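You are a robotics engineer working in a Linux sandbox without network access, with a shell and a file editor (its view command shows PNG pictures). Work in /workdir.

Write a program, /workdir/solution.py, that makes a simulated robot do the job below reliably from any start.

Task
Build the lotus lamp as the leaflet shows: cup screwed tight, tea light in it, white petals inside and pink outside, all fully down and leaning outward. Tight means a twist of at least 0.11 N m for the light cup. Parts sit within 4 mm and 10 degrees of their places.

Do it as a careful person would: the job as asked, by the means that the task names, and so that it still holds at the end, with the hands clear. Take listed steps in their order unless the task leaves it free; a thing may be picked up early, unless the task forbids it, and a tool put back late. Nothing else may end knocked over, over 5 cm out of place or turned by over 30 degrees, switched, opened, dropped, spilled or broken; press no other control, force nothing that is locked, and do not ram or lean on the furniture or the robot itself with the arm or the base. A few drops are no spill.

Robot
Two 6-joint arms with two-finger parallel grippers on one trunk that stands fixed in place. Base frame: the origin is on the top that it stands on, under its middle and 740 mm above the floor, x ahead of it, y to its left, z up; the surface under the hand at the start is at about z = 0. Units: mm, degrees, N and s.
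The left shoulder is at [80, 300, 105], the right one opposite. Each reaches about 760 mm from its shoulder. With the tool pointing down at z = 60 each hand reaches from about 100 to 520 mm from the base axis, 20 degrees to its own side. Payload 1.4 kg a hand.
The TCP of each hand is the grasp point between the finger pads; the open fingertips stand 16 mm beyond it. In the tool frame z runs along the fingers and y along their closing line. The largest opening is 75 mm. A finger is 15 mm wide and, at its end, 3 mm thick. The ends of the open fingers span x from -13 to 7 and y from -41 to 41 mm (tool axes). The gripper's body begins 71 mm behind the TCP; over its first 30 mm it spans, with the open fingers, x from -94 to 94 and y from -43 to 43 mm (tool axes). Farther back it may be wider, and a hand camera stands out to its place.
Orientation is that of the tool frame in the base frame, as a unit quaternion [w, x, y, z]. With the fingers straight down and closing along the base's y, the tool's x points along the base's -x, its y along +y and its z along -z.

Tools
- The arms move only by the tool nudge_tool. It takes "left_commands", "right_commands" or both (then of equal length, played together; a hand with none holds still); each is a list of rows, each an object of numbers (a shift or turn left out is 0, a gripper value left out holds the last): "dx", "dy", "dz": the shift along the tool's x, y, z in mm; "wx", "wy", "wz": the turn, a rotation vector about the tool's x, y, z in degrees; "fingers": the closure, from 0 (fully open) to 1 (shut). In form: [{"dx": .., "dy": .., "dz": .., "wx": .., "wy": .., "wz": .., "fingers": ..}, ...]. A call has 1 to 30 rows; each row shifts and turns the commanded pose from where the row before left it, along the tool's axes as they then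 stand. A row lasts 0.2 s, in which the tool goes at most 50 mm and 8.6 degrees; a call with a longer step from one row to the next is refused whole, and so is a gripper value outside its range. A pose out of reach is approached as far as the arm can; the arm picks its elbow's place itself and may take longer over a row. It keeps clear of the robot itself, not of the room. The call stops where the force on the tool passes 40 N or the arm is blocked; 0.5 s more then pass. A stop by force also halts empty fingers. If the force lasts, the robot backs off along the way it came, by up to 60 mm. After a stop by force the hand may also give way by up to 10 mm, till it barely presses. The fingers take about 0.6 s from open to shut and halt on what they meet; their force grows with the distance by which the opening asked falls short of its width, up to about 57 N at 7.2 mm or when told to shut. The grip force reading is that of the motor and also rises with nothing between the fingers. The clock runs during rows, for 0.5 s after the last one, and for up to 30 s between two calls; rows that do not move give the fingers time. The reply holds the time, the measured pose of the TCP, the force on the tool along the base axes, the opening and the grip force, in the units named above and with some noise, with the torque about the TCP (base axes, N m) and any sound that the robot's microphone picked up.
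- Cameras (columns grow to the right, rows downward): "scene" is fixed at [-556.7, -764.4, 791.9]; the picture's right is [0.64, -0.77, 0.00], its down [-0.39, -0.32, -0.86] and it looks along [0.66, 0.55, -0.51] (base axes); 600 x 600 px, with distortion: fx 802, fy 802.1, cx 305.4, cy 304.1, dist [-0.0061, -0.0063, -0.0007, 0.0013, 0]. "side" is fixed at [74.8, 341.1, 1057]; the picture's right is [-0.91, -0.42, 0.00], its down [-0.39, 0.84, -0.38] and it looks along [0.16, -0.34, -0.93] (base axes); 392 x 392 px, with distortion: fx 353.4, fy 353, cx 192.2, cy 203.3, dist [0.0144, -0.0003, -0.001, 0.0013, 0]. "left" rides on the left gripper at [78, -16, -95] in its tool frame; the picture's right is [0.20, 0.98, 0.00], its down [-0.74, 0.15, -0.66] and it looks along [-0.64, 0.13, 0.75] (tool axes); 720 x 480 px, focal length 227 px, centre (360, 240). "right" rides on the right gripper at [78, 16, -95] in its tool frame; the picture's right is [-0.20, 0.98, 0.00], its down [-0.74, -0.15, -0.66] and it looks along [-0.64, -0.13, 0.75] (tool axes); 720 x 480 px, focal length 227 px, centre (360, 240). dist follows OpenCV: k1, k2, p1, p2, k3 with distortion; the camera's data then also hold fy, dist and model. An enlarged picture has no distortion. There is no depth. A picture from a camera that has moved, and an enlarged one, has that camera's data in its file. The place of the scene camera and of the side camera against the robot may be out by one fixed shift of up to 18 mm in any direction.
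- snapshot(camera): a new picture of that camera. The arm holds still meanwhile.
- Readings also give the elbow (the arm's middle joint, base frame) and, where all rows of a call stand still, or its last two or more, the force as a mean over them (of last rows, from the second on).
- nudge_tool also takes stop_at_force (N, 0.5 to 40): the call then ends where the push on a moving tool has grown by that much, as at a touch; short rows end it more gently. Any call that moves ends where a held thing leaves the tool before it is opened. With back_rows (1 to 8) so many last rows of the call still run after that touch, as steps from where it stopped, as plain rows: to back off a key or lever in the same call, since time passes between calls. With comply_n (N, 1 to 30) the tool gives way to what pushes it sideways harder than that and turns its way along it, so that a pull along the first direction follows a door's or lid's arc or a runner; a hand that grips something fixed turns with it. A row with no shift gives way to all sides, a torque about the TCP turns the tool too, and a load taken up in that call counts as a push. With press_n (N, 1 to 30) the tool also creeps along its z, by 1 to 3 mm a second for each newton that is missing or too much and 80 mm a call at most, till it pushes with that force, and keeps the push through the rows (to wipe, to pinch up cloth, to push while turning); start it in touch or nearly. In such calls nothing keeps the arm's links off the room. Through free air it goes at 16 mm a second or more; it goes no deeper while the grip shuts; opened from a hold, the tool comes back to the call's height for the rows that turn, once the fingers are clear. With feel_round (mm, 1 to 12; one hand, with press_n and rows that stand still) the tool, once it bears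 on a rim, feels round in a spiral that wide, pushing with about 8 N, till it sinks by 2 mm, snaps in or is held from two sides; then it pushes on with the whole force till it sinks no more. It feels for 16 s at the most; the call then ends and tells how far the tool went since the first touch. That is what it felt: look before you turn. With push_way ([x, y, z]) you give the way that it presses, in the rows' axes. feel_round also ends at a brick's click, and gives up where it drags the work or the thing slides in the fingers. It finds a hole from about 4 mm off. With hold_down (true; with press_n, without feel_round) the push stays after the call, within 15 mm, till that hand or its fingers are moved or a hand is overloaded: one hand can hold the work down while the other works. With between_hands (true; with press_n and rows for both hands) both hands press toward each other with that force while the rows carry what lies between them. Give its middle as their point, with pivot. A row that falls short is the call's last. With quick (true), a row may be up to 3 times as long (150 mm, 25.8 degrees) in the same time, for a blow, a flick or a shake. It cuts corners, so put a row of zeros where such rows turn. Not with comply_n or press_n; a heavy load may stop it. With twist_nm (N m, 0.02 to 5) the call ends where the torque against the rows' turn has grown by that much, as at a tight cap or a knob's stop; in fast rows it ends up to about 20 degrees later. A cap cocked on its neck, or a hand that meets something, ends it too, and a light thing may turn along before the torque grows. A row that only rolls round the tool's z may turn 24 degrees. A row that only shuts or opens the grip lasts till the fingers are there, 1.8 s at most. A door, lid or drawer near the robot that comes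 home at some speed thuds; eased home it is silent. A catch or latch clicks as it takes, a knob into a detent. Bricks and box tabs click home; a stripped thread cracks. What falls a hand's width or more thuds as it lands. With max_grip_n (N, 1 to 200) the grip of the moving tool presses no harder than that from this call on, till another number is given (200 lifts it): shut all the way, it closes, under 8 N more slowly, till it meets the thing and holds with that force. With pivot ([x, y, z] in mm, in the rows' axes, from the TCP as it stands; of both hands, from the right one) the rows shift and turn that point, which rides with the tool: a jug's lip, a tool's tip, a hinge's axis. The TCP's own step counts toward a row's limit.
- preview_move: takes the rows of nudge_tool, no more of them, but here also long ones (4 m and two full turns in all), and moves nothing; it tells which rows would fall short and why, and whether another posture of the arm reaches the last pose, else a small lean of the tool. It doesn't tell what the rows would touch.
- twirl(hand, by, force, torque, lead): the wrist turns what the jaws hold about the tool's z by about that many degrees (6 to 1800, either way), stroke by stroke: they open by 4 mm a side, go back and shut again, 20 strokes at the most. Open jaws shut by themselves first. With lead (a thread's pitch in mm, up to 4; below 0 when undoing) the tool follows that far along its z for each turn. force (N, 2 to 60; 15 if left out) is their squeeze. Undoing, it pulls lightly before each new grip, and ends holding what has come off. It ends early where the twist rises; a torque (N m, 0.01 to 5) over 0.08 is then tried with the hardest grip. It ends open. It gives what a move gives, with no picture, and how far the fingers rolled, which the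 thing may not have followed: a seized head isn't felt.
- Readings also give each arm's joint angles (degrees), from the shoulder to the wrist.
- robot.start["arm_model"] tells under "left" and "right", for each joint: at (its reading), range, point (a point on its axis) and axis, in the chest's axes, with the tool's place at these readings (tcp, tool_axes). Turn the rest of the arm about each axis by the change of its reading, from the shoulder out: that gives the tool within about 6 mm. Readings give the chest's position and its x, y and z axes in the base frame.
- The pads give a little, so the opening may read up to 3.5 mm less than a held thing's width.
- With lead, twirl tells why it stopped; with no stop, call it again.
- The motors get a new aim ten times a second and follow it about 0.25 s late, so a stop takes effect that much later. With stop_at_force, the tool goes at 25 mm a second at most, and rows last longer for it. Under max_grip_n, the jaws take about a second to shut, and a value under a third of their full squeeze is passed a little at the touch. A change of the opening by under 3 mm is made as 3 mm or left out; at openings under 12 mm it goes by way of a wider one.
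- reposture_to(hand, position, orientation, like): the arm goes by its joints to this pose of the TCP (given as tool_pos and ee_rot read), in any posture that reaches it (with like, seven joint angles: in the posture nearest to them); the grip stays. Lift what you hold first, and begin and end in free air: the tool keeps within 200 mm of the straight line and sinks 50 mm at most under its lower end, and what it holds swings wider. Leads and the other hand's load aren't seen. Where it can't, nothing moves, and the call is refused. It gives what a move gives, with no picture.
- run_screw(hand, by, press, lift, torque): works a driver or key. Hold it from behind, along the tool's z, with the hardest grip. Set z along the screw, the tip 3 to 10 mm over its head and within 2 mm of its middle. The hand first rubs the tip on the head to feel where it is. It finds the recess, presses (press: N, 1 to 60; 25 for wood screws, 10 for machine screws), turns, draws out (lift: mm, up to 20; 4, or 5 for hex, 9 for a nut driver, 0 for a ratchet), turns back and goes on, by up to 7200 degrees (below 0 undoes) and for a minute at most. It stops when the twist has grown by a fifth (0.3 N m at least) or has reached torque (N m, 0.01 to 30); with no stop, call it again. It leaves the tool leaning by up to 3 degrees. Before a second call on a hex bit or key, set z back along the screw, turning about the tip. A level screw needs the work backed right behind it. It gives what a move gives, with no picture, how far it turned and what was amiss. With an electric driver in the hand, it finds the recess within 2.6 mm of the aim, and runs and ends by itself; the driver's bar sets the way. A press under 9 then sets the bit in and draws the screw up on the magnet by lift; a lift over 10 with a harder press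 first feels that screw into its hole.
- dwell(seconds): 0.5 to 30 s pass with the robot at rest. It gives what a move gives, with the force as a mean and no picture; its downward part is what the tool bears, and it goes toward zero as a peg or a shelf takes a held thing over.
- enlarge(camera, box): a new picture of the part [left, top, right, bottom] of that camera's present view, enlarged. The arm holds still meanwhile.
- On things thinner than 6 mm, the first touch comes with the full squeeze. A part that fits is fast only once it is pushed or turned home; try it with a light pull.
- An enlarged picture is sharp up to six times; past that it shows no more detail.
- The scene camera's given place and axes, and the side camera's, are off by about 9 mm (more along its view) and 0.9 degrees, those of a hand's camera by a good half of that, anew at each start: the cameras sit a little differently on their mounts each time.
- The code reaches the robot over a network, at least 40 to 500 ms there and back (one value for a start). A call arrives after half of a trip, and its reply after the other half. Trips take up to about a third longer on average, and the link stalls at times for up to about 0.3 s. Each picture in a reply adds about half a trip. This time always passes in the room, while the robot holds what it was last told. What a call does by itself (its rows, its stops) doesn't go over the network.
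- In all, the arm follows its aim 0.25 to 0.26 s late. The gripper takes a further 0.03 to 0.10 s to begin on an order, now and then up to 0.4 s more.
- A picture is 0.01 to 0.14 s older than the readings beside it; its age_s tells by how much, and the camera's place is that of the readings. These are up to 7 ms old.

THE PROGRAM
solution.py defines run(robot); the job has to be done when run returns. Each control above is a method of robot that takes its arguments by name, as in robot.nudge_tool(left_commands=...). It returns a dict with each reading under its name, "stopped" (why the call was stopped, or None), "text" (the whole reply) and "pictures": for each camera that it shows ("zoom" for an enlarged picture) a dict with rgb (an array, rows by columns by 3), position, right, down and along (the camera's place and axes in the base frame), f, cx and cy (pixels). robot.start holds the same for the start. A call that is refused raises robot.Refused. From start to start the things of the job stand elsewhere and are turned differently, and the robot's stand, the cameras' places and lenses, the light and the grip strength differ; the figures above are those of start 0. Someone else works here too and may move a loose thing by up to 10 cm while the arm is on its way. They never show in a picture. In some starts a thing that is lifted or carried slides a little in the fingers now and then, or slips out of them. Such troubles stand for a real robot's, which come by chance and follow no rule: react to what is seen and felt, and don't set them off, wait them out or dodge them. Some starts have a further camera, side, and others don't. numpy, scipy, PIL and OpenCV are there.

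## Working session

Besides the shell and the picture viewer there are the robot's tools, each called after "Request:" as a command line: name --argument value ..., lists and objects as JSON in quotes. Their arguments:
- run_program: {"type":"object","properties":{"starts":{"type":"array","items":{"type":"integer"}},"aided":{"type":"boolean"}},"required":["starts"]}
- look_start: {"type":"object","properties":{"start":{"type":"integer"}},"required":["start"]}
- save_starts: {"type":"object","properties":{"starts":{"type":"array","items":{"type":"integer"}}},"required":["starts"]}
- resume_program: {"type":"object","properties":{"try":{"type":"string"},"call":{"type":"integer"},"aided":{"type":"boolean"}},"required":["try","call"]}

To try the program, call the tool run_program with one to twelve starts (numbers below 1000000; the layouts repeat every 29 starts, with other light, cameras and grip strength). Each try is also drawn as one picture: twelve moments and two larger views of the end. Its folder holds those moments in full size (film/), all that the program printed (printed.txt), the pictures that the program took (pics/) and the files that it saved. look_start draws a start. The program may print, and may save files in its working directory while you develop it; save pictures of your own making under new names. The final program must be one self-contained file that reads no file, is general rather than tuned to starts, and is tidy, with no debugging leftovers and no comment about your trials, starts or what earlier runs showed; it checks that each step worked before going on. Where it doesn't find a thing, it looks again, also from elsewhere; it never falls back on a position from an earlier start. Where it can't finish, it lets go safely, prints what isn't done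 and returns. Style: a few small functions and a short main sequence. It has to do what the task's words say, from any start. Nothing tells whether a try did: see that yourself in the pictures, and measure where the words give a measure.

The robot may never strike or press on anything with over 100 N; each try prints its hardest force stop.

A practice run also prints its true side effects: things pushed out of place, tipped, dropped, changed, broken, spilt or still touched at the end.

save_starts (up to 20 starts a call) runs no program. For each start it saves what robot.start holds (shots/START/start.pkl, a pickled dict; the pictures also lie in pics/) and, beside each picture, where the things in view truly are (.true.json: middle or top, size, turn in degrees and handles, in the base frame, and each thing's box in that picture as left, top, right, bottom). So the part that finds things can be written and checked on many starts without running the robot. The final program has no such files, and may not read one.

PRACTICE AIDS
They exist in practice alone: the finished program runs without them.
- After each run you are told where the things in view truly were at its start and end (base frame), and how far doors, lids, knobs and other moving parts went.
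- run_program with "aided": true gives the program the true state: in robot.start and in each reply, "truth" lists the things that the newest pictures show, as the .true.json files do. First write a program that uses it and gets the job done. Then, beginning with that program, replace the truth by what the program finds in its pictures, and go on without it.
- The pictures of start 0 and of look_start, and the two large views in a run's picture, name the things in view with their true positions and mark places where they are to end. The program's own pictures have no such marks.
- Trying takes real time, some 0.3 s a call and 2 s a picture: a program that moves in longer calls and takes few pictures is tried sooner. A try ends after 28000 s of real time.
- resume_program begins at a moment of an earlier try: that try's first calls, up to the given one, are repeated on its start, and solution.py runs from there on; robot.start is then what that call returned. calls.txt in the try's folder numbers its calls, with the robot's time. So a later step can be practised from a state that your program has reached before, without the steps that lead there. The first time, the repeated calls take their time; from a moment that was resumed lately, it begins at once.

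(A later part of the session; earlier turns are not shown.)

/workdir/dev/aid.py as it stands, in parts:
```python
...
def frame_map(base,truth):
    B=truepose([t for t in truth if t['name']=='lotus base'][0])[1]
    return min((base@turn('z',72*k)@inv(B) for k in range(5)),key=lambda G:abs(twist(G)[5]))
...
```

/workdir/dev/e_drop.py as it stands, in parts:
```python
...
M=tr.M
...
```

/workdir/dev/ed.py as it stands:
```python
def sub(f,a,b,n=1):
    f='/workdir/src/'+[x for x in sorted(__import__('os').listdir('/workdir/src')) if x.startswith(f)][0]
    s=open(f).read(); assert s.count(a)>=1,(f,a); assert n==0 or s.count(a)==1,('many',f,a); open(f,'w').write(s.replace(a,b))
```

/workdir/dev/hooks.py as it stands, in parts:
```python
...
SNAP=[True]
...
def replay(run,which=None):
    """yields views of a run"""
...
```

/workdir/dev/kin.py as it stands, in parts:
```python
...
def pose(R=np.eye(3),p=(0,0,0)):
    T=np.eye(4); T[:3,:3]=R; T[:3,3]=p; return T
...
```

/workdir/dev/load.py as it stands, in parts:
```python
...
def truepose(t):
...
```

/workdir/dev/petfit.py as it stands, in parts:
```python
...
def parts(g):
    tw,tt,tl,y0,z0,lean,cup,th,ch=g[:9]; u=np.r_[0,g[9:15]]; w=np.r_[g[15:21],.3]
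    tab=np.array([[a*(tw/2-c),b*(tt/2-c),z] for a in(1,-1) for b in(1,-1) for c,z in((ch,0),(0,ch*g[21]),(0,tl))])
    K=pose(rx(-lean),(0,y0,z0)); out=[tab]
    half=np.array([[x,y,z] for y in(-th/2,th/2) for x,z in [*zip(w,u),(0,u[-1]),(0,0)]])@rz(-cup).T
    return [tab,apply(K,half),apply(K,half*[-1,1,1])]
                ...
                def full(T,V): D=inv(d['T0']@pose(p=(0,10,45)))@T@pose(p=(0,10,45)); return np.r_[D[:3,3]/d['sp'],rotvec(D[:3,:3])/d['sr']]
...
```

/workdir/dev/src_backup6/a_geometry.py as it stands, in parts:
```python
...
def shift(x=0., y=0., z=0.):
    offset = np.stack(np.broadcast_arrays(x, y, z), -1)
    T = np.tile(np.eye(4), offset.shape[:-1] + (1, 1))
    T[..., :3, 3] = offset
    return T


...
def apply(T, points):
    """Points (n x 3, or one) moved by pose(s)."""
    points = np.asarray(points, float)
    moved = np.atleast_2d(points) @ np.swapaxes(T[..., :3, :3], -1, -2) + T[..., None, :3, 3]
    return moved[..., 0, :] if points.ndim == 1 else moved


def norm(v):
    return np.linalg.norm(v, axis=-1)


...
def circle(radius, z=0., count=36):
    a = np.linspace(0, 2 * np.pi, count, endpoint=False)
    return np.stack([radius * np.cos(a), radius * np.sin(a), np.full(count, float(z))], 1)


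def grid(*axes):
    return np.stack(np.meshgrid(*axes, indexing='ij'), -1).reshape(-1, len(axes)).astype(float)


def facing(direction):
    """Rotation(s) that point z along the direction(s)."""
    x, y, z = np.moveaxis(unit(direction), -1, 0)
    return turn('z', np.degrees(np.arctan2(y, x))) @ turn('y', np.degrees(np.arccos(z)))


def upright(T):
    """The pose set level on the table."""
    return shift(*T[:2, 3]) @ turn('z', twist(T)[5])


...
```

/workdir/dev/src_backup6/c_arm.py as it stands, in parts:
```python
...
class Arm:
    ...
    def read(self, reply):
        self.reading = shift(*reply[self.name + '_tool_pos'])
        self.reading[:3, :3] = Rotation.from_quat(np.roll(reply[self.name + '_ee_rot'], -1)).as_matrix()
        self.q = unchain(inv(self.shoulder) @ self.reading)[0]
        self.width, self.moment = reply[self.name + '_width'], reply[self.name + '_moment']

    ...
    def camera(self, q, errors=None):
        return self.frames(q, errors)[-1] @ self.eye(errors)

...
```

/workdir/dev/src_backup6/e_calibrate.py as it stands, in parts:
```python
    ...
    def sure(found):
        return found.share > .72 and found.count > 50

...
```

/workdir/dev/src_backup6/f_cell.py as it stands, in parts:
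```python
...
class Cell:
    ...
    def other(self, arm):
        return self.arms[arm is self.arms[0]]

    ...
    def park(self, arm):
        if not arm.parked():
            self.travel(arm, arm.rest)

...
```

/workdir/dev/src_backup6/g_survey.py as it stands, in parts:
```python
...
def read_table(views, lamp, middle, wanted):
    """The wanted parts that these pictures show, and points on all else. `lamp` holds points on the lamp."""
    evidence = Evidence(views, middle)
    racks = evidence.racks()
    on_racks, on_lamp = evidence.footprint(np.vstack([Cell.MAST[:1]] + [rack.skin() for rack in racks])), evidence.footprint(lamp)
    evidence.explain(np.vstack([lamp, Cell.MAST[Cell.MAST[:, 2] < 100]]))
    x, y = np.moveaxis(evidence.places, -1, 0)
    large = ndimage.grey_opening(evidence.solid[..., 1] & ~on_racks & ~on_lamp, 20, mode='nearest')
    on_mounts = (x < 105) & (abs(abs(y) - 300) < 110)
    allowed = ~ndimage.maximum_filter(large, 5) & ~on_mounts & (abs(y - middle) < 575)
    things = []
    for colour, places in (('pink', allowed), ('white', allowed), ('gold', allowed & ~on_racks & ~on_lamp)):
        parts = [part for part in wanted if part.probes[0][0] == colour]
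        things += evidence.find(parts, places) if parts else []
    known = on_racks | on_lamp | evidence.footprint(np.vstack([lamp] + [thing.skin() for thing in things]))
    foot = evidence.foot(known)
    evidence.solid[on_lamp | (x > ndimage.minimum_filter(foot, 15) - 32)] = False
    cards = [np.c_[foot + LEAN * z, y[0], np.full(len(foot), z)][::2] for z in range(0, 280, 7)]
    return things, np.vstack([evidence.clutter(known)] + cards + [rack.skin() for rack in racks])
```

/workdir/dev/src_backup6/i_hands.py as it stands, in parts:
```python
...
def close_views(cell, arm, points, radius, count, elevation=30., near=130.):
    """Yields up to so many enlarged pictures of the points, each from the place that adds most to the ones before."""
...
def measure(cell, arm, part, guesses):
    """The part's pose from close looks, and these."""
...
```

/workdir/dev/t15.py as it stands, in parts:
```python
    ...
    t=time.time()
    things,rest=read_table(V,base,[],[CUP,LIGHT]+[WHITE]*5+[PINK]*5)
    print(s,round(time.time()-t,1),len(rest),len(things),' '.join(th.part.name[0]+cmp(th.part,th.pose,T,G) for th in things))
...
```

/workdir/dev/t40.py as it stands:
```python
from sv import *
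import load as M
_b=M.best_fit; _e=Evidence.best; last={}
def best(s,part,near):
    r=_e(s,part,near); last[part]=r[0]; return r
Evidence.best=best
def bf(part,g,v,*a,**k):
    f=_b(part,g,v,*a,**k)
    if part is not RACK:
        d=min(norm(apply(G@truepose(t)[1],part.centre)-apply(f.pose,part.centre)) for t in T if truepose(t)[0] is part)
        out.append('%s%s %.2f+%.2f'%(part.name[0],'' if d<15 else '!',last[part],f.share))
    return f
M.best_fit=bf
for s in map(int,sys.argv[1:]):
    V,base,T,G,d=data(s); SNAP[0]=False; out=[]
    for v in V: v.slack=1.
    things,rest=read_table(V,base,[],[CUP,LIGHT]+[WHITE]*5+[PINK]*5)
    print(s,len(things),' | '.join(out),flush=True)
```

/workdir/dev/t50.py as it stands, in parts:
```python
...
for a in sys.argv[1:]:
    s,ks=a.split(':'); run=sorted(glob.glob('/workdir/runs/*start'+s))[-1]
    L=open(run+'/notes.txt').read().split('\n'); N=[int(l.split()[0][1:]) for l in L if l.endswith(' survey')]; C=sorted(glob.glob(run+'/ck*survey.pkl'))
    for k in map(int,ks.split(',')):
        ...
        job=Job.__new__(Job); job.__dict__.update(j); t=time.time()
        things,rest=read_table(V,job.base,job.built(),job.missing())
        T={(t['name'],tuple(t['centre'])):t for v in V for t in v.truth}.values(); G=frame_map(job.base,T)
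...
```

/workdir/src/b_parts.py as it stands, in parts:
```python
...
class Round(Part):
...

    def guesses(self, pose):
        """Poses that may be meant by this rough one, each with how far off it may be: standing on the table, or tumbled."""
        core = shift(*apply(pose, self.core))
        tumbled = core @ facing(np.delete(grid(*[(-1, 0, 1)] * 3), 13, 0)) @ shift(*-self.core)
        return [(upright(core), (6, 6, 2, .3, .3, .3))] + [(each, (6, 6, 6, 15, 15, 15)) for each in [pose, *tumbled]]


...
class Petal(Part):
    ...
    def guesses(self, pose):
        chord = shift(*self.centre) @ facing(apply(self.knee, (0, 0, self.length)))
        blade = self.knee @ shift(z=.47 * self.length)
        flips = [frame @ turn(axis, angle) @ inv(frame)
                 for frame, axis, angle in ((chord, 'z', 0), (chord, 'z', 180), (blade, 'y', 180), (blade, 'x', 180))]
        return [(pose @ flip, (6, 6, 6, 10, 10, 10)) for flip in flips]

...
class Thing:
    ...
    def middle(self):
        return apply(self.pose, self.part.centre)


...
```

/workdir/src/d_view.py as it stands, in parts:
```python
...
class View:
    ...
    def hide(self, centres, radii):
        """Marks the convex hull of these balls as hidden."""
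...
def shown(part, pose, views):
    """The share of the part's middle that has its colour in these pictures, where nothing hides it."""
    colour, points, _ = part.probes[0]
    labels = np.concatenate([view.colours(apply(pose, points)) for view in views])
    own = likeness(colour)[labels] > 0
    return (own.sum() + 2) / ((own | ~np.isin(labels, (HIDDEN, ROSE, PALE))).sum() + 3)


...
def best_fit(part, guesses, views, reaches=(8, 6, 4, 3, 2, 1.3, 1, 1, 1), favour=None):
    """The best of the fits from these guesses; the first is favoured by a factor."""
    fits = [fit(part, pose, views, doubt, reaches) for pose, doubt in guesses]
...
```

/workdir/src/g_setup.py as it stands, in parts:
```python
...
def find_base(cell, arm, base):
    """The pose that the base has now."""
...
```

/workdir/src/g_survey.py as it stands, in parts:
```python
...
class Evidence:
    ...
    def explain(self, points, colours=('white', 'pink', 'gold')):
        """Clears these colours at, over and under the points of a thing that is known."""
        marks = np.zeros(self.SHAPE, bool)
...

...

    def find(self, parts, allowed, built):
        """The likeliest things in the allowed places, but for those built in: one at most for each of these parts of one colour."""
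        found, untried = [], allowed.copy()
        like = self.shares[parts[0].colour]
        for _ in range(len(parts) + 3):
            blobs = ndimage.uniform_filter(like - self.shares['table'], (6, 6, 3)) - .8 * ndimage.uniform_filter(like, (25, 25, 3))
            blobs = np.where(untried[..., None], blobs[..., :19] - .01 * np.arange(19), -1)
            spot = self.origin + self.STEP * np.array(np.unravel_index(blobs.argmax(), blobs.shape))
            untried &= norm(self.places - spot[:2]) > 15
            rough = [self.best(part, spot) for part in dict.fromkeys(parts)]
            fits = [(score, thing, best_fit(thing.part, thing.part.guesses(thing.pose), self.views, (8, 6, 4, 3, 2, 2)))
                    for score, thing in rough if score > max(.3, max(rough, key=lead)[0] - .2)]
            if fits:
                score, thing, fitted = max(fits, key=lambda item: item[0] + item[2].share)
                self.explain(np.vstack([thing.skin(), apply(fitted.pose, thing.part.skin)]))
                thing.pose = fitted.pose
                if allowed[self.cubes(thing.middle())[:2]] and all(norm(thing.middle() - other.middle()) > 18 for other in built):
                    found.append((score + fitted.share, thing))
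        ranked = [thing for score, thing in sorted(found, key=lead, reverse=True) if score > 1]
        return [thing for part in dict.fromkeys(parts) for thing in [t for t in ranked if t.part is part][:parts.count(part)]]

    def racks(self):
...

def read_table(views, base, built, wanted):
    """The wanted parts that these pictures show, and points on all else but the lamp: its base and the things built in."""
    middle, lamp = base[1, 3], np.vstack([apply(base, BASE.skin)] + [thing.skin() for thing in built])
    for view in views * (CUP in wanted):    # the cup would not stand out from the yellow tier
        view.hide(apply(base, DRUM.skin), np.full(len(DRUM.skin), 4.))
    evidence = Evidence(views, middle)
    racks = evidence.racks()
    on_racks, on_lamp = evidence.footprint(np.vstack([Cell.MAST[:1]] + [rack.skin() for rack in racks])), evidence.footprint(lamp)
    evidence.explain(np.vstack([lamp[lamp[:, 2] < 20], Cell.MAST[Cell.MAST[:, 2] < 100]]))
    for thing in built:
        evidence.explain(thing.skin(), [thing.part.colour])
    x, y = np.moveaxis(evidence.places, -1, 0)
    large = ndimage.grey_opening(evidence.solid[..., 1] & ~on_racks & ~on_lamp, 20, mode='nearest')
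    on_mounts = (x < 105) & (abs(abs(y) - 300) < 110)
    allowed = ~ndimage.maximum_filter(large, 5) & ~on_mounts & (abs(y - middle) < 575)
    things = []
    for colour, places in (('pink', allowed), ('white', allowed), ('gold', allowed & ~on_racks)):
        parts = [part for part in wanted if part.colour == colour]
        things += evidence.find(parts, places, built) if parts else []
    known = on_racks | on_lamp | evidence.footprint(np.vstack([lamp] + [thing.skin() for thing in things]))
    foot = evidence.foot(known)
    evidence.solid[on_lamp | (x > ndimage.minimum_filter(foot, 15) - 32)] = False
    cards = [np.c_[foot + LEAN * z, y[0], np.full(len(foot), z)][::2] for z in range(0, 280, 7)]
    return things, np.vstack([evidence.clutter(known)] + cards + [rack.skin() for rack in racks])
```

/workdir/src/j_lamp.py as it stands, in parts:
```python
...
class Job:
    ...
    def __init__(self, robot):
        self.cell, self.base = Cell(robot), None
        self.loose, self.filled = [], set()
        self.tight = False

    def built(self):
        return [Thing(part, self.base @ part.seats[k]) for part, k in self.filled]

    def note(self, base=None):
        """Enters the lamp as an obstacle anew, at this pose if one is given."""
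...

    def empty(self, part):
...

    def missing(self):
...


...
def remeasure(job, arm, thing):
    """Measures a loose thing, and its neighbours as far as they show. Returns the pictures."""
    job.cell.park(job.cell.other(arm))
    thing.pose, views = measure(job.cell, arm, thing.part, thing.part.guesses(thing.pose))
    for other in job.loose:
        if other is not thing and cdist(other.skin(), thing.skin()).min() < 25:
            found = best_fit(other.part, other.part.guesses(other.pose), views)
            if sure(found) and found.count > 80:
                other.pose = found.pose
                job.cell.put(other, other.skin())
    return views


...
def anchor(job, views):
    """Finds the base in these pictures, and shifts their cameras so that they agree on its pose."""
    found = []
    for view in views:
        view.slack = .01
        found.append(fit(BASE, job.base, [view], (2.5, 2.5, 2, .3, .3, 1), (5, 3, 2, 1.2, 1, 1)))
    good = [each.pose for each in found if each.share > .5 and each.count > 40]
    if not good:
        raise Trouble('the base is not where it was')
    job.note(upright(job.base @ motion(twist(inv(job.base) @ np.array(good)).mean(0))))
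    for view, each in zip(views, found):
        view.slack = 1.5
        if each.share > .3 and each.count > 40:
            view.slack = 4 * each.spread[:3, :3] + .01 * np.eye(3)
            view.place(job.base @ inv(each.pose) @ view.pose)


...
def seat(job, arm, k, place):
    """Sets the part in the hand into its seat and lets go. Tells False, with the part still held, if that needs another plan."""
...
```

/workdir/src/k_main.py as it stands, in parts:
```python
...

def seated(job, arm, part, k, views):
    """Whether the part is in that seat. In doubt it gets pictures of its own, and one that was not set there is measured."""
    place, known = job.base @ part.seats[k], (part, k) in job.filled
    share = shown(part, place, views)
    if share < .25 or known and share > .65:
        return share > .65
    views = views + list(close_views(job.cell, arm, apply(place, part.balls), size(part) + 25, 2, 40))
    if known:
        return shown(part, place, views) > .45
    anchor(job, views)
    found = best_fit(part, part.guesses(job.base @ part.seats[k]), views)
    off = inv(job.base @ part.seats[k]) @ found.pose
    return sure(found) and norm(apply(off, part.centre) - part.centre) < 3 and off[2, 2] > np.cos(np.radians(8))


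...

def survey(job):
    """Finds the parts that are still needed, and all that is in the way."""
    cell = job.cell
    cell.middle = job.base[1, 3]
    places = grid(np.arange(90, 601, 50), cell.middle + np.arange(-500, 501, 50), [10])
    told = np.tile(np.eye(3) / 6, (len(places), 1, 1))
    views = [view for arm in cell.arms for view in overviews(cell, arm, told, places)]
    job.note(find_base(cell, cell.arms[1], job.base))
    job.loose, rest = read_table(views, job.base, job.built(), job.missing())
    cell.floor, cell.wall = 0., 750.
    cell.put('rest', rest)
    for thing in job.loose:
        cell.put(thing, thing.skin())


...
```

```bash
cd /workdir/dev; cat > /tmp/e.py <<'E'
from ed import sub
sub('b','''    def guesses(self, pose):
        """Poses that may be meant by this rough one, each with how far off it may be: standing on the table, or tumbled."""
        core = shift(*apply(pose, self.core))
        tumbled = core @ facing(np.delete(grid(*[(-1, 0, 1)] * 3), 13, 0)) @ shift(*-self.core)
        return [(upright(core), (6, 6, 2, .3, .3, .3))] + [(each, (6, 6, 6, 15, 15, 15)) for each in [pose, *tumbled]]
''','''    def guesses(self, pose, all_ways=False):
        """Poses that may be meant by this rough one, each with how far off it may be: on the table, or tumbled."""
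        core = shift(*apply(pose, self.core))
        tumbled = [pose] * int(pose[2, 2] < .8 or pose[2, 3] > 15)
        if all_ways:
            tumbled += list(core @ facing(np.delete(grid(*[(-1, 0, 1)] * 3), 13, 0)) @ shift(*-self.core))
        return [(upright(core), (6, 6, 2, .3, .3, .3))] + [(each, (6, 6, 6, 15, 15, 15)) for each in tumbled]
''')
sub('b','''    def guesses(self, pose):
        chord =''','''    def guesses(self, pose, all_ways=False):
        """This rough pose and those that look much like it, each with how far off it may be."""
        chord =''')
sub('g_survey','''    for view in views * (CUP in wanted):    # the cup would not stand out from the yellow tier
        view.hide(apply(base, DRUM.skin), np.full(len(DRUM.skin), 4.))
''','')
sub('g_survey','''    for thing in built:
        evidence.explain''','''    evidence.explain(lamp, ['gold'])
    for thing in built:
        evidence.explain''')
sub('g_survey',"allowed & ~on_racks)):","allowed & ~on_racks & ~on_lamp)):")
sub('g_survey','''    def find(self, parts, allowed, built):
        """The likeliest things in the allowed places, but for those built in: one at most for each of these parts of one colour."""
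        found, untried = [], allowed.copy()
''','''    def find(self, parts, allowed, known):
        """Things in the allowed places that may be one of these parts of one colour, each with a score; but no known ones."""
        found, untried = [], allowed.copy()
''')
sub('g_survey','''> 18 for other in built):
                    found.append((score + fitted.share, thing))
        ranked = [thing for score, thing in sorted(found, key=lead, reverse=True) if score > 1]
        return [thing for part in dict.fromkeys(parts) for thing in [t for t in ranked if t.part is part][:parts.count(part)]]
''','''> 18 for other in known):
                    found.append((score + fitted.share, thing))
        return found
''')
sub('g_survey','''def read_table(views, base, built, wanted):
    """The wanted parts that these pictures show, and points on all else but the lamp: its base and the things built in."""
''','''def read_table(views, base, built, wanted, doubted):
    """The wanted parts that these pictures show, and points on all else but the lamp: its base and the things on it.
    What seems to lie at one of the `doubted` places comes last."""
''')
sub('g_survey','''    things = []
    for colour''','''    found = []
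    for colour''')
sub('g_survey','''        things += evidence.find(parts, places, built) if parts else []
''','''        found += evidence.find(parts, places, built) if parts else []
    found = sorted(((.4 * sum(norm(thing.middle() - place) < 25 for place in doubted) - score, thing)
                    for score, thing in found if score > .85), key=lead)
    things = [thing for part in dict.fromkeys(wanted) for thing in [t for _, t in found if t.part is part][:wanted.count(part)]]
''')
sub('j','''        self.loose, self.filled = [], set()
''','''        self.loose, self.filled = [], set()
        self.astray = []    # the things that lie amiss on the lamp
        self.doubted = []   # the places where a closer look did not find what was to lie there
''')
sub('j','''    thing.pose, views = measure(job.cell, arm, thing.part, thing.part.guesses(thing.pose))
''','''    job.doubted.append(thing.middle())
    thing.pose, views = measure(job.cell, arm, thing.part, thing.part.guesses(thing.pose, True))
    job.doubted.pop()
''')
s=open('/workdir/src/k_main.py').read()
a=s.index('def seated('); b=s.index('def survey(')
s=s[:a]+'''def check_seat(job, arm, part, k, views):
    """Notes whether the part is in that seat, or lies amiss near it. In doubt the seat gets pictures of its own."""
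    place, known = job.base @ part.seats[k], (part, k) in job.filled
    share = shown(part, place, views)
    if share > .25 and not (known and share > .65):
        views = views + list(close_views(job.cell, arm, apply(place, part.balls), 80, 2, 40))
        share = shown(part, place, views)
    if known and share > .45:
        return
    job.filled.discard((part, k))
    if share > .25:
        anchor(job, views)
        place = job.base @ part.seats[k]
        asides = [(0, 0, 0)] + [*circle(18, count=6), *circle(38, count=10)] * (part is CUP)
        found = best_fit(part, [guess for aside in asides for guess in part.guesses(shift(*aside) @ place, True)], views)
        off = inv(place) @ found.pose
        x, y, z = apply(off, part.core) - part.core
        if sure(found) and found.count > 150:
            if np.hypot(x, y) < 3 and z < 3 + part.drop and off[2, 2] > .99:
                job.filled.add((part, k))
            else:
                job.astray.append(Thing(part, found.pose))


def inspect(job):
    """Looks the lamp over, seat by seat."""
    cell, job.astray = job.cell, []
    arm = cell.arms[int(job.base[1, 3] < 0)]
    cell.park(cell.other(arm))
    job.note(find_base(cell, arm, job.base))
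    views = list(close_views(cell, arm, apply(job.base, circle(60, 90)), 135, 3, 48, 170))
    for part in ORDER[1:] if job.tight else [CUP]:
        for k in range(len(part.seats)):
            check_seat(job, arm, part, k, views)
    job.note()


'''+s[b:]
open('/workdir/src/k_main.py','w').write(s)
sub('k','''    job.loose, rest = read_table(views, job.base, job.built(), job.missing())
''','''    wanted = [part for part in ORDER for _ in job.empty(part)[sum(thing.part is part for thing in job.astray):]]
    things, rest = read_table(views, job.base, job.built() + job.astray, wanted, job.doubted)
    job.loose = things + job.astray
''')
E
PYTHONPATH=. python3 /tmp/e.py; sed -i 's/\[PINK\]\*5)/[PINK]*5,[])/' t15.py t40.py; sed -i 's/job.built(),job.missing())/job.built(),job.missing(),[])/' t50.py; sed -n '/^def read_table/,$p' ../src/g_survey.py
cat > t51.py <<'E'
# search for the cup on the lamp in recorded close views
from aid import *
import load as M,re,ast
SNAP[0]=False; M.fit=sys.modules['hooks']._fit
for a in sys.argv[1:]:
    s,k=a.split(':'); run=sorted(glob.glob('/workdir/runs/*start'+s))[-1]; k=int(k)
    L=open(run+'/notes.txt').read().split('\n'); C=sorted(glob.glob(run+'/ck*survey.pkl')); d,j,n=pickle.load(open(C[k],'rb'))
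    V=[v for v in replay(run,range(n-1,n+12)) if v.focal>230][:5]
    for v in V: v.slack=1.2
    job=Job.__new__(Job); job.__dict__.update(j); job.note=lambda b=None:setattr(job,'base',b); t=time.time()
    try: anchor(job,V)
    except Trouble as e: print(e)
    place=job.base@CUP.seats[0]
    asides=[(0,0,0),*circle(18,count=6),*circle(38,count=10)]
    f=best_fit(CUP,[g for x in asides for g in CUP.guesses(shift(*x)@place,True)],V)
    T={(t['name'],tuple(t['centre'])):t for v in V for t in v.truth}.values(); G=frame_map(job.base,T)
    print(a,len(V),'%.0fs'%(time.time()-t),'%.2f/%d'%(f.share,f.count),apply(f.pose,(0,0,14)).round(),round(np.degrees(np.arccos(f.pose[2,2]))),'true',[(apply(G,np.array(t['centre'],float)).round().tolist(),t['tilt']) for t in T if truepose(t)[0] is CUP][:1],flush=True)
E
(python3 t51.py 151:1 155:1 159:1 157:1 > a.out 2>&1 & python3 t51.py 152:1 156:1 153:2 149:1 > b.out 2>&1; wait; cat a.out b.out)
```

```text
def read_table(views, base, built, wanted, doubted):
    """The wanted parts that these pictures show, and points on all else but the lamp: its base and the things on it.
    What seems to lie at one of the `doubted` places comes last."""
    middle, lamp = base[1, 3], np.vstack([apply(base, BASE.skin)] + [thing.skin() for thing in built])
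    evidence = Evidence(views, middle)
    racks = evidence.racks()
    on_racks, on_lamp = evidence.footprint(np.vstack([Cell.MAST[:1]] + [rack.skin() for rack in racks])), evidence.footprint(lamp)
    evidence.explain(np.vstack([lamp[lamp[:, 2] < 20], Cell.MAST[Cell.MAST[:, 2] < 100]]))
    evidence.explain(lamp, ['gold'])
    for thing in built:
        evidence.explain(thing.skin(), [thing.part.colour])
    x, y = np.moveaxis(evidence.places, -1, 0)
    large = ndimage.grey_opening(evidence.solid[..., 1] & ~on_racks & ~on_lamp, 20, mode='nearest')
    on_mounts = (x < 105) & (abs(abs(y) - 300) < 110)
    allowed = ~ndimage.maximum_filter(large, 5) & ~on_mounts & (abs(y - middle) < 575)
    found = []
    for colour, places in (('pink', allowed), ('white', allowed), ('gold', allowed & ~on_racks & ~on_lamp)):
        parts = [part for part in wanted if part.colour == colour]
        found += evidence.find(parts, places, built) if parts else []
    found = sorted(((.4 * sum(norm(thing.middle() - place) < 25 for place in doubted) - score, thing)
                    for score, thing in found if score > .85), key=lead)
    things = [thing for part in dict.fromkeys(wanted) for thing in [t for _, t in found if t.part is part][:wanted.count(part)]]
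    known = on_racks | on_lamp | evidence.footprint(np.vstack([lamp] + [thing.skin() for thing in things]))
    foot = evidence.foot(known)
    evidence.solid[on_lamp | (x > ndimage.minimum_filter(foot, 15) - 32)] = False
    cards = [np.c_[foot + LEAN * z, y[0], np.full(len(foot), z)][::2] for z in range(0, 280, 7)]
    return things, np.vstack([evidence.clutter(known)] + cards + [rack.skin() for rack in racks])
151:1 5 59s 0.62/389 [341.  -1.  71.] 48 true [([341.0, -1.0, 71.0], 48)]
155:1 5 62s 0.44/269 [331.  36.  70.] 54 true [([331.0, 36.0, 71.0], 48)]
159:1 5 65s 0.73/397 [409. -13.  71.] 48 true [([409.0, -13.0, 71.0], 48)]
157:1 5 62s 0.38/266 [403.  66.  67.] 11 true [([404.0, 68.0, 67.0], 0)]
152:1 5 58s 0.85/84 [408.  58.  68.] 47 true [([408.0, 53.0, 71.0], 48)]
156:1 5 58s 0.68/106 [399.  80.  71.] 44 true [([400.0, 80.0, 71.0], 48)]
153:2 5 62s 0.80/662 [407. 271.  67.] 1 true [([406.0, 271.0, 67.0], 0)]
149:1 4 48s 0.80/551 [438. -74.  67.] 1 true [([437.0, -74.0, 67.0], 0)]
```

```bash
cd /workdir/dev; cat > t52.py <<'E'
# search for the cup on an empty lamp
from aid import *
import load as M,re,ast
SNAP[0]=False; M.fit=sys.modules['hooks']._fit
for s in sys.argv[1:]:
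    run=sorted(glob.glob('/workdir/runs/*start'+s))[-1]
    C=sorted(glob.glob(run+'/ck*survey.pkl')); d,j,n=pickle.load(open(C[0],'rb'))
    V=[v for v in replay(run,range(8,40)) if v.focal>230][2:7]
    for v in V:
        v.arm.errors=d['arms'][v.arm.name=='right'].errors; v.place(v.arm.camera(v.q))
    job=Job.__new__(Job); job.__dict__.update(j); job.note=lambda b=None:setattr(job,'base',b); t=time.time()
    anchor(job,V); place=job.base@CUP.seats[0]
    asides=[(0,0,0),*circle(18,count=6),*circle(38,count=10)]
    f=best_fit(CUP,[g for x in asides for g in CUP.guesses(shift(*x)@place,True)],V)
    print(s,len(V),'%.0fs'%(time.time()-t),'%.2f/%d'%(f.share,f.count),apply(inv(job.base)@f.pose,(0,0,14)).round(),round(np.degrees(np.arccos(f.pose[2,2]))),flush=True)
E
(python3 t52.py 124 125 126 > a.out 2>&1 & python3 t52.py 127 128 129 > b.out 2>&1; wait; cat a.out b.out); cd ../runs; grep -h -B3 -A12 "cannot be seated\|has not stayed" 051_start1{49,53,54}/notes.txt | grep -v "shown\|build\|inspect" | cut -c1-200 | head -90
```

```text
124 5 60s 0.48/285 [15. 19. 54.] 39
125 5 59s 0.39/219 [19. 14. 54.] 40
126 5 62s 0.54/68 [-9.  2. 88.] 133
127 5 60s 0.42/223 [-1. 24. 55.] 42
128 5 60s 0.59/70 [-19.  -6.  82.] 98
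129 5 62s 0.45/77 [-19. -12.  68.] 84
#975 t1902   width 17.4 of 18.0 slid [-0.7  0.  -0.3  0.  -0.  -0. ]
#976 t1903 hand_over left blade
#981 t1914   best_fit pink petal [979, 981] share 0.96 n 69 moved 7.8/12
#981 t1914 !!!! fit_part the pink petal cannot be seated as it is held ['fit_part:256']
#981 t1914 clear_hands
#982 t1919 lay_down left
--
#337 t769   best_fit cup [335, 337] share 0.62 n 36 moved 9.0/167
#337 t769 seize left cup wall
#344 t780   width 44.5 of 45.6 slid [ 0.7 -0.   0.3  0.   0.3  0. ]
#345 t782 !!!! fit_part the cup cannot be seated as it is held ['fit_part:256']
#345 t782 clear_hands
#345 t782 lay_down left
#352 t800   filled []
#352 t800 survey
#386 t856   base [384. 282. -35.] ['pink petal@[143, 465, 7]', 'pink petal@[438, 440, 24]', 'pink petal@[196, 575, 6]', 'pink petal@[561, 625, 10]', 'pink petal@[439, 704, 5]', 'tea light@[502, 146, 2
#386 t856 fit_part cup
#386 t856 remeasure left cup@[199, 123, 9]
#391 t886   best_fit cup [389, 391] share 0.85 n 305 moved 2.6/0
#391 t886 seize left cup wall
#398 t897   width 44.8 of 45.6 slid [ 0.1 -0.   1.  -0.  -0.2 -0. ]
--
#1089 t2325   seen [-0.9 -2.1 28.2 -0.4  0.1  0.5] believed [-0.  -0.8 26.6 -0.2  0.4  0. ] true centre - seen [0.5 0.1 0.1] tilt 1
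#1096 t2338   sink True (-1.2 2.6 24.0) (0.5 2.2 21.1) (-0.5 3.1 22.3) (-0.5 -5.6 21.6) |(-0.2 1.2 14.4)F3 |(0.2 0.7 9.2)F3 |(-0.4 -2.1 -0.3)F3
#1100 t2340 !!!! seat the pink petal has not stayed in its seat ['seat:235']
#1100 t2340 clear_hands
--
#907 t1793   best_fit pink petal [905, 907] share 0.96 n 235 moved 1.8/4
#907 t1793 seize right pink petal blade
#914 t1804   width 53.2 of 54.9 slid [-0.7  0.  -0.1 -0.   0.2 -0. ]
#915 t1806 !!!! fit_part the pink petal cannot be seated as it is held ['fit_part:256']
#915 t1806 clear_hands
#916 t1807 lay_down right
```

```bash
cd /workdir; wc -l src/*.py; ls dev; cat src/k_main.py
```

```text
  116 src/a_geometry.py
  164 src/b_parts.py
  161 src/c_arm.py
  183 src/d_view.py
   76 src/e_calibrate.py
  252 src/f_cell.py
   86 src/g_setup.py
  173 src/g_survey.py
  148 src/h_grips.py
  108 src/i_hands.py
  314 src/j_lamp.py
  109 src/k_main.py
 1890 total
__pycache__
a.out
aid.py
b.out
basefit.pkl
basefit.py
cal0.py
calfit.py
calib_old.txt
ck
col.py
ds.py
ds045.pkl
ds045b.pkl
e1.py
e2.py
e3.py
e_drop.py
e_fric.py
e_fric2.py
e_tight.py
ed.py
err10.pkl
err19.pkl
err4.pkl
fake.py
g46.npy
g55.npy
hooks.py
kin.py
lab.py
load.py
m0.png
m1.png
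m2.png
m3.png
m4.png
mk.py
mksol.sh
mo.py
mont.py
near.py
o1.txt
o2.txt
o3.txt
ov.py
pc.py
petfit.py
plan.png
plan.py
rectify.py
rob.py
sag.pkl
sag.py
sag2.py
sag3.py
sharp.py
sharp2.py
sn.py
sol_v1.py
src_backup1
src_backup2
src_backup3
src_backup4
src_backup5
src_backup6
ss.py
study.py
study2.py
survey.py
survey.txt
survey_old.txt
sv.py
t1.py
t10.py
t11.py
t12.py
t13.py
t14.py
t15.py
t16.py
t17.out
t17.py
t18.py
t19.py
t2.py
t20.py
t21.py
t22.py
t23.py
t24.py
t25.py
t26.py
t27.py
t28.py
t29.py
t3.py
t30.py
t31.py
t32.py
t33.py
t34.py
t35.py
t36.py
t37.py
t38.py
t39.py
t4.py
t40.py
t41.py
t42.py
t43.py
t44.py
t45.npy
t45.py
t46.py
t47.py
t48.py
t49.py
t5.py
t50.py
t51.py
t52.py
t6.py
t7.py
t8.py
t9.py
tr.py
v.png
v2.png
vis.py
wrapper.py


# ---------------------------------------------------------------- the job

def check_seat(job, arm, part, k, views):
    """Notes whether the part is in that seat, or lies amiss near it. In doubt the seat gets pictures of its own."""
    place, known = job.base @ part.seats[k], (part, k) in job.filled
    share = shown(part, place, views)
    if share > .25 and not (known and share > .65):
        views = views + list(close_views(job.cell, arm, apply(place, part.balls), 80, 2, 40))
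        share = shown(part, place, views)
    if known and share > .45:
        return
    job.filled.discard((part, k))
    if share > .25:
        anchor(job, views)
        place = job.base @ part.seats[k]
        asides = [(0, 0, 0)] + [*circle(18, count=6), *circle(38, count=10)] * (part is CUP)
        found = best_fit(part, [guess for aside in asides for guess in part.guesses(shift(*aside) @ place, True)], views)
        off = inv(place) @ found.pose
        x, y, z = apply(off, part.core) - part.core
        if sure(found) and found.count > 150:
            if np.hypot(x, y) < 3 and z < 3 + part.drop and off[2, 2] > .99:
                job.filled.add((part, k))
            else:
                job.astray.append(Thing(part, found.pose))


def inspect(job):
    """Looks the lamp over, seat by seat."""
    cell, job.astray = job.cell, []
    arm = cell.arms[int(job.base[1, 3] < 0)]
    cell.park(cell.other(arm))
    job.note(find_base(cell, arm, job.base))
    views = list(close_views(cell, arm, apply(job.base, circle(60, 90)), 135, 3, 48, 170))
    for part in ORDER[1:] if job.tight else [CUP]:
        for k in range(len(part.seats)):
            check_seat(job, arm, part, k, views)
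    job.note()


def survey(job):
    """Finds the parts that are still needed, and all that is in the way."""
    cell = job.cell
    cell.middle = job.base[1, 3]
    places = grid(np.arange(90, 601, 50), cell.middle + np.arange(-500, 501, 50), [10])
    told = np.tile(np.eye(3) / 6, (len(places), 1, 1))
    views = [view for arm in cell.arms for view in overviews(cell, arm, told, places)]
    job.note(find_base(cell, cell.arms[1], job.base))
    wanted = [part for part in ORDER for _ in job.empty(part)[sum(thing.part is part for thing in job.astray):]]
    things, rest = read_table(views, job.base, job.built() + job.astray, wanted, job.doubted)
    job.loose = things + job.astray
    cell.floor, cell.wall = 0., 750.
    cell.put('rest', rest)
    for thing in job.loose:
        cell.put(thing, thing.skin())


def clear_hands(job):
    """Lets go of what is not safely held, puts down what is, and takes both arms out of the way."""
    cell = job.cell
    if all(arm.load for arm in cell.arms):
        let_go(cell, cell.arms[0])
    for arm in sorted(cell.arms, key=lambda arm: bool(arm.load)):
        if arm.pinching and not arm.load:
            cell.open_to(arm, arm.width + 12 if arm.width > 3.5 else 14)
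        if cell.clearance(arm, arm.q) < 12:
            cell.withdraw(arm, shift(z=APPROACH) @ arm.tool() if arm.load else arm.tool() @ shift(z=-APPROACH))
        if arm.load:
            lay_down(job, arm)
        cell.park(arm)


def build(job):
    """Goes on from whatever state the job is in, up to the last check."""
    if job.base is None:
        job.note(calibrate(job.cell))
    else:
        job.cell.forget(135. if len(job.filled) > 1 else 100.)
        inspect(job)
    survey(job)
    for part in ORDER:
        while job.empty(part):
            fit_part(job, part)
        if not job.tight:
            tighten(job)
    inspect(job)
    if job.missing():
        raise Trouble('a %s is not in its seat' % job.missing()[0].name)


def works(step, job):
    try:
        step(job)
    except Trouble as trouble:
        print('Trouble:', trouble)
        return False
    return True


def run(robot):
    job = Job(robot)
    for _ in range(16):
        built = works(build, job)
        if works(clear_hands, job) and built:
            print('The lamp is built.')
            return
    undone = [part.name for part in job.missing()] + ['tightening the cup'] * (not job.tight)
    print('Not done:', ', '.join(undone) or 'the last check')
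```

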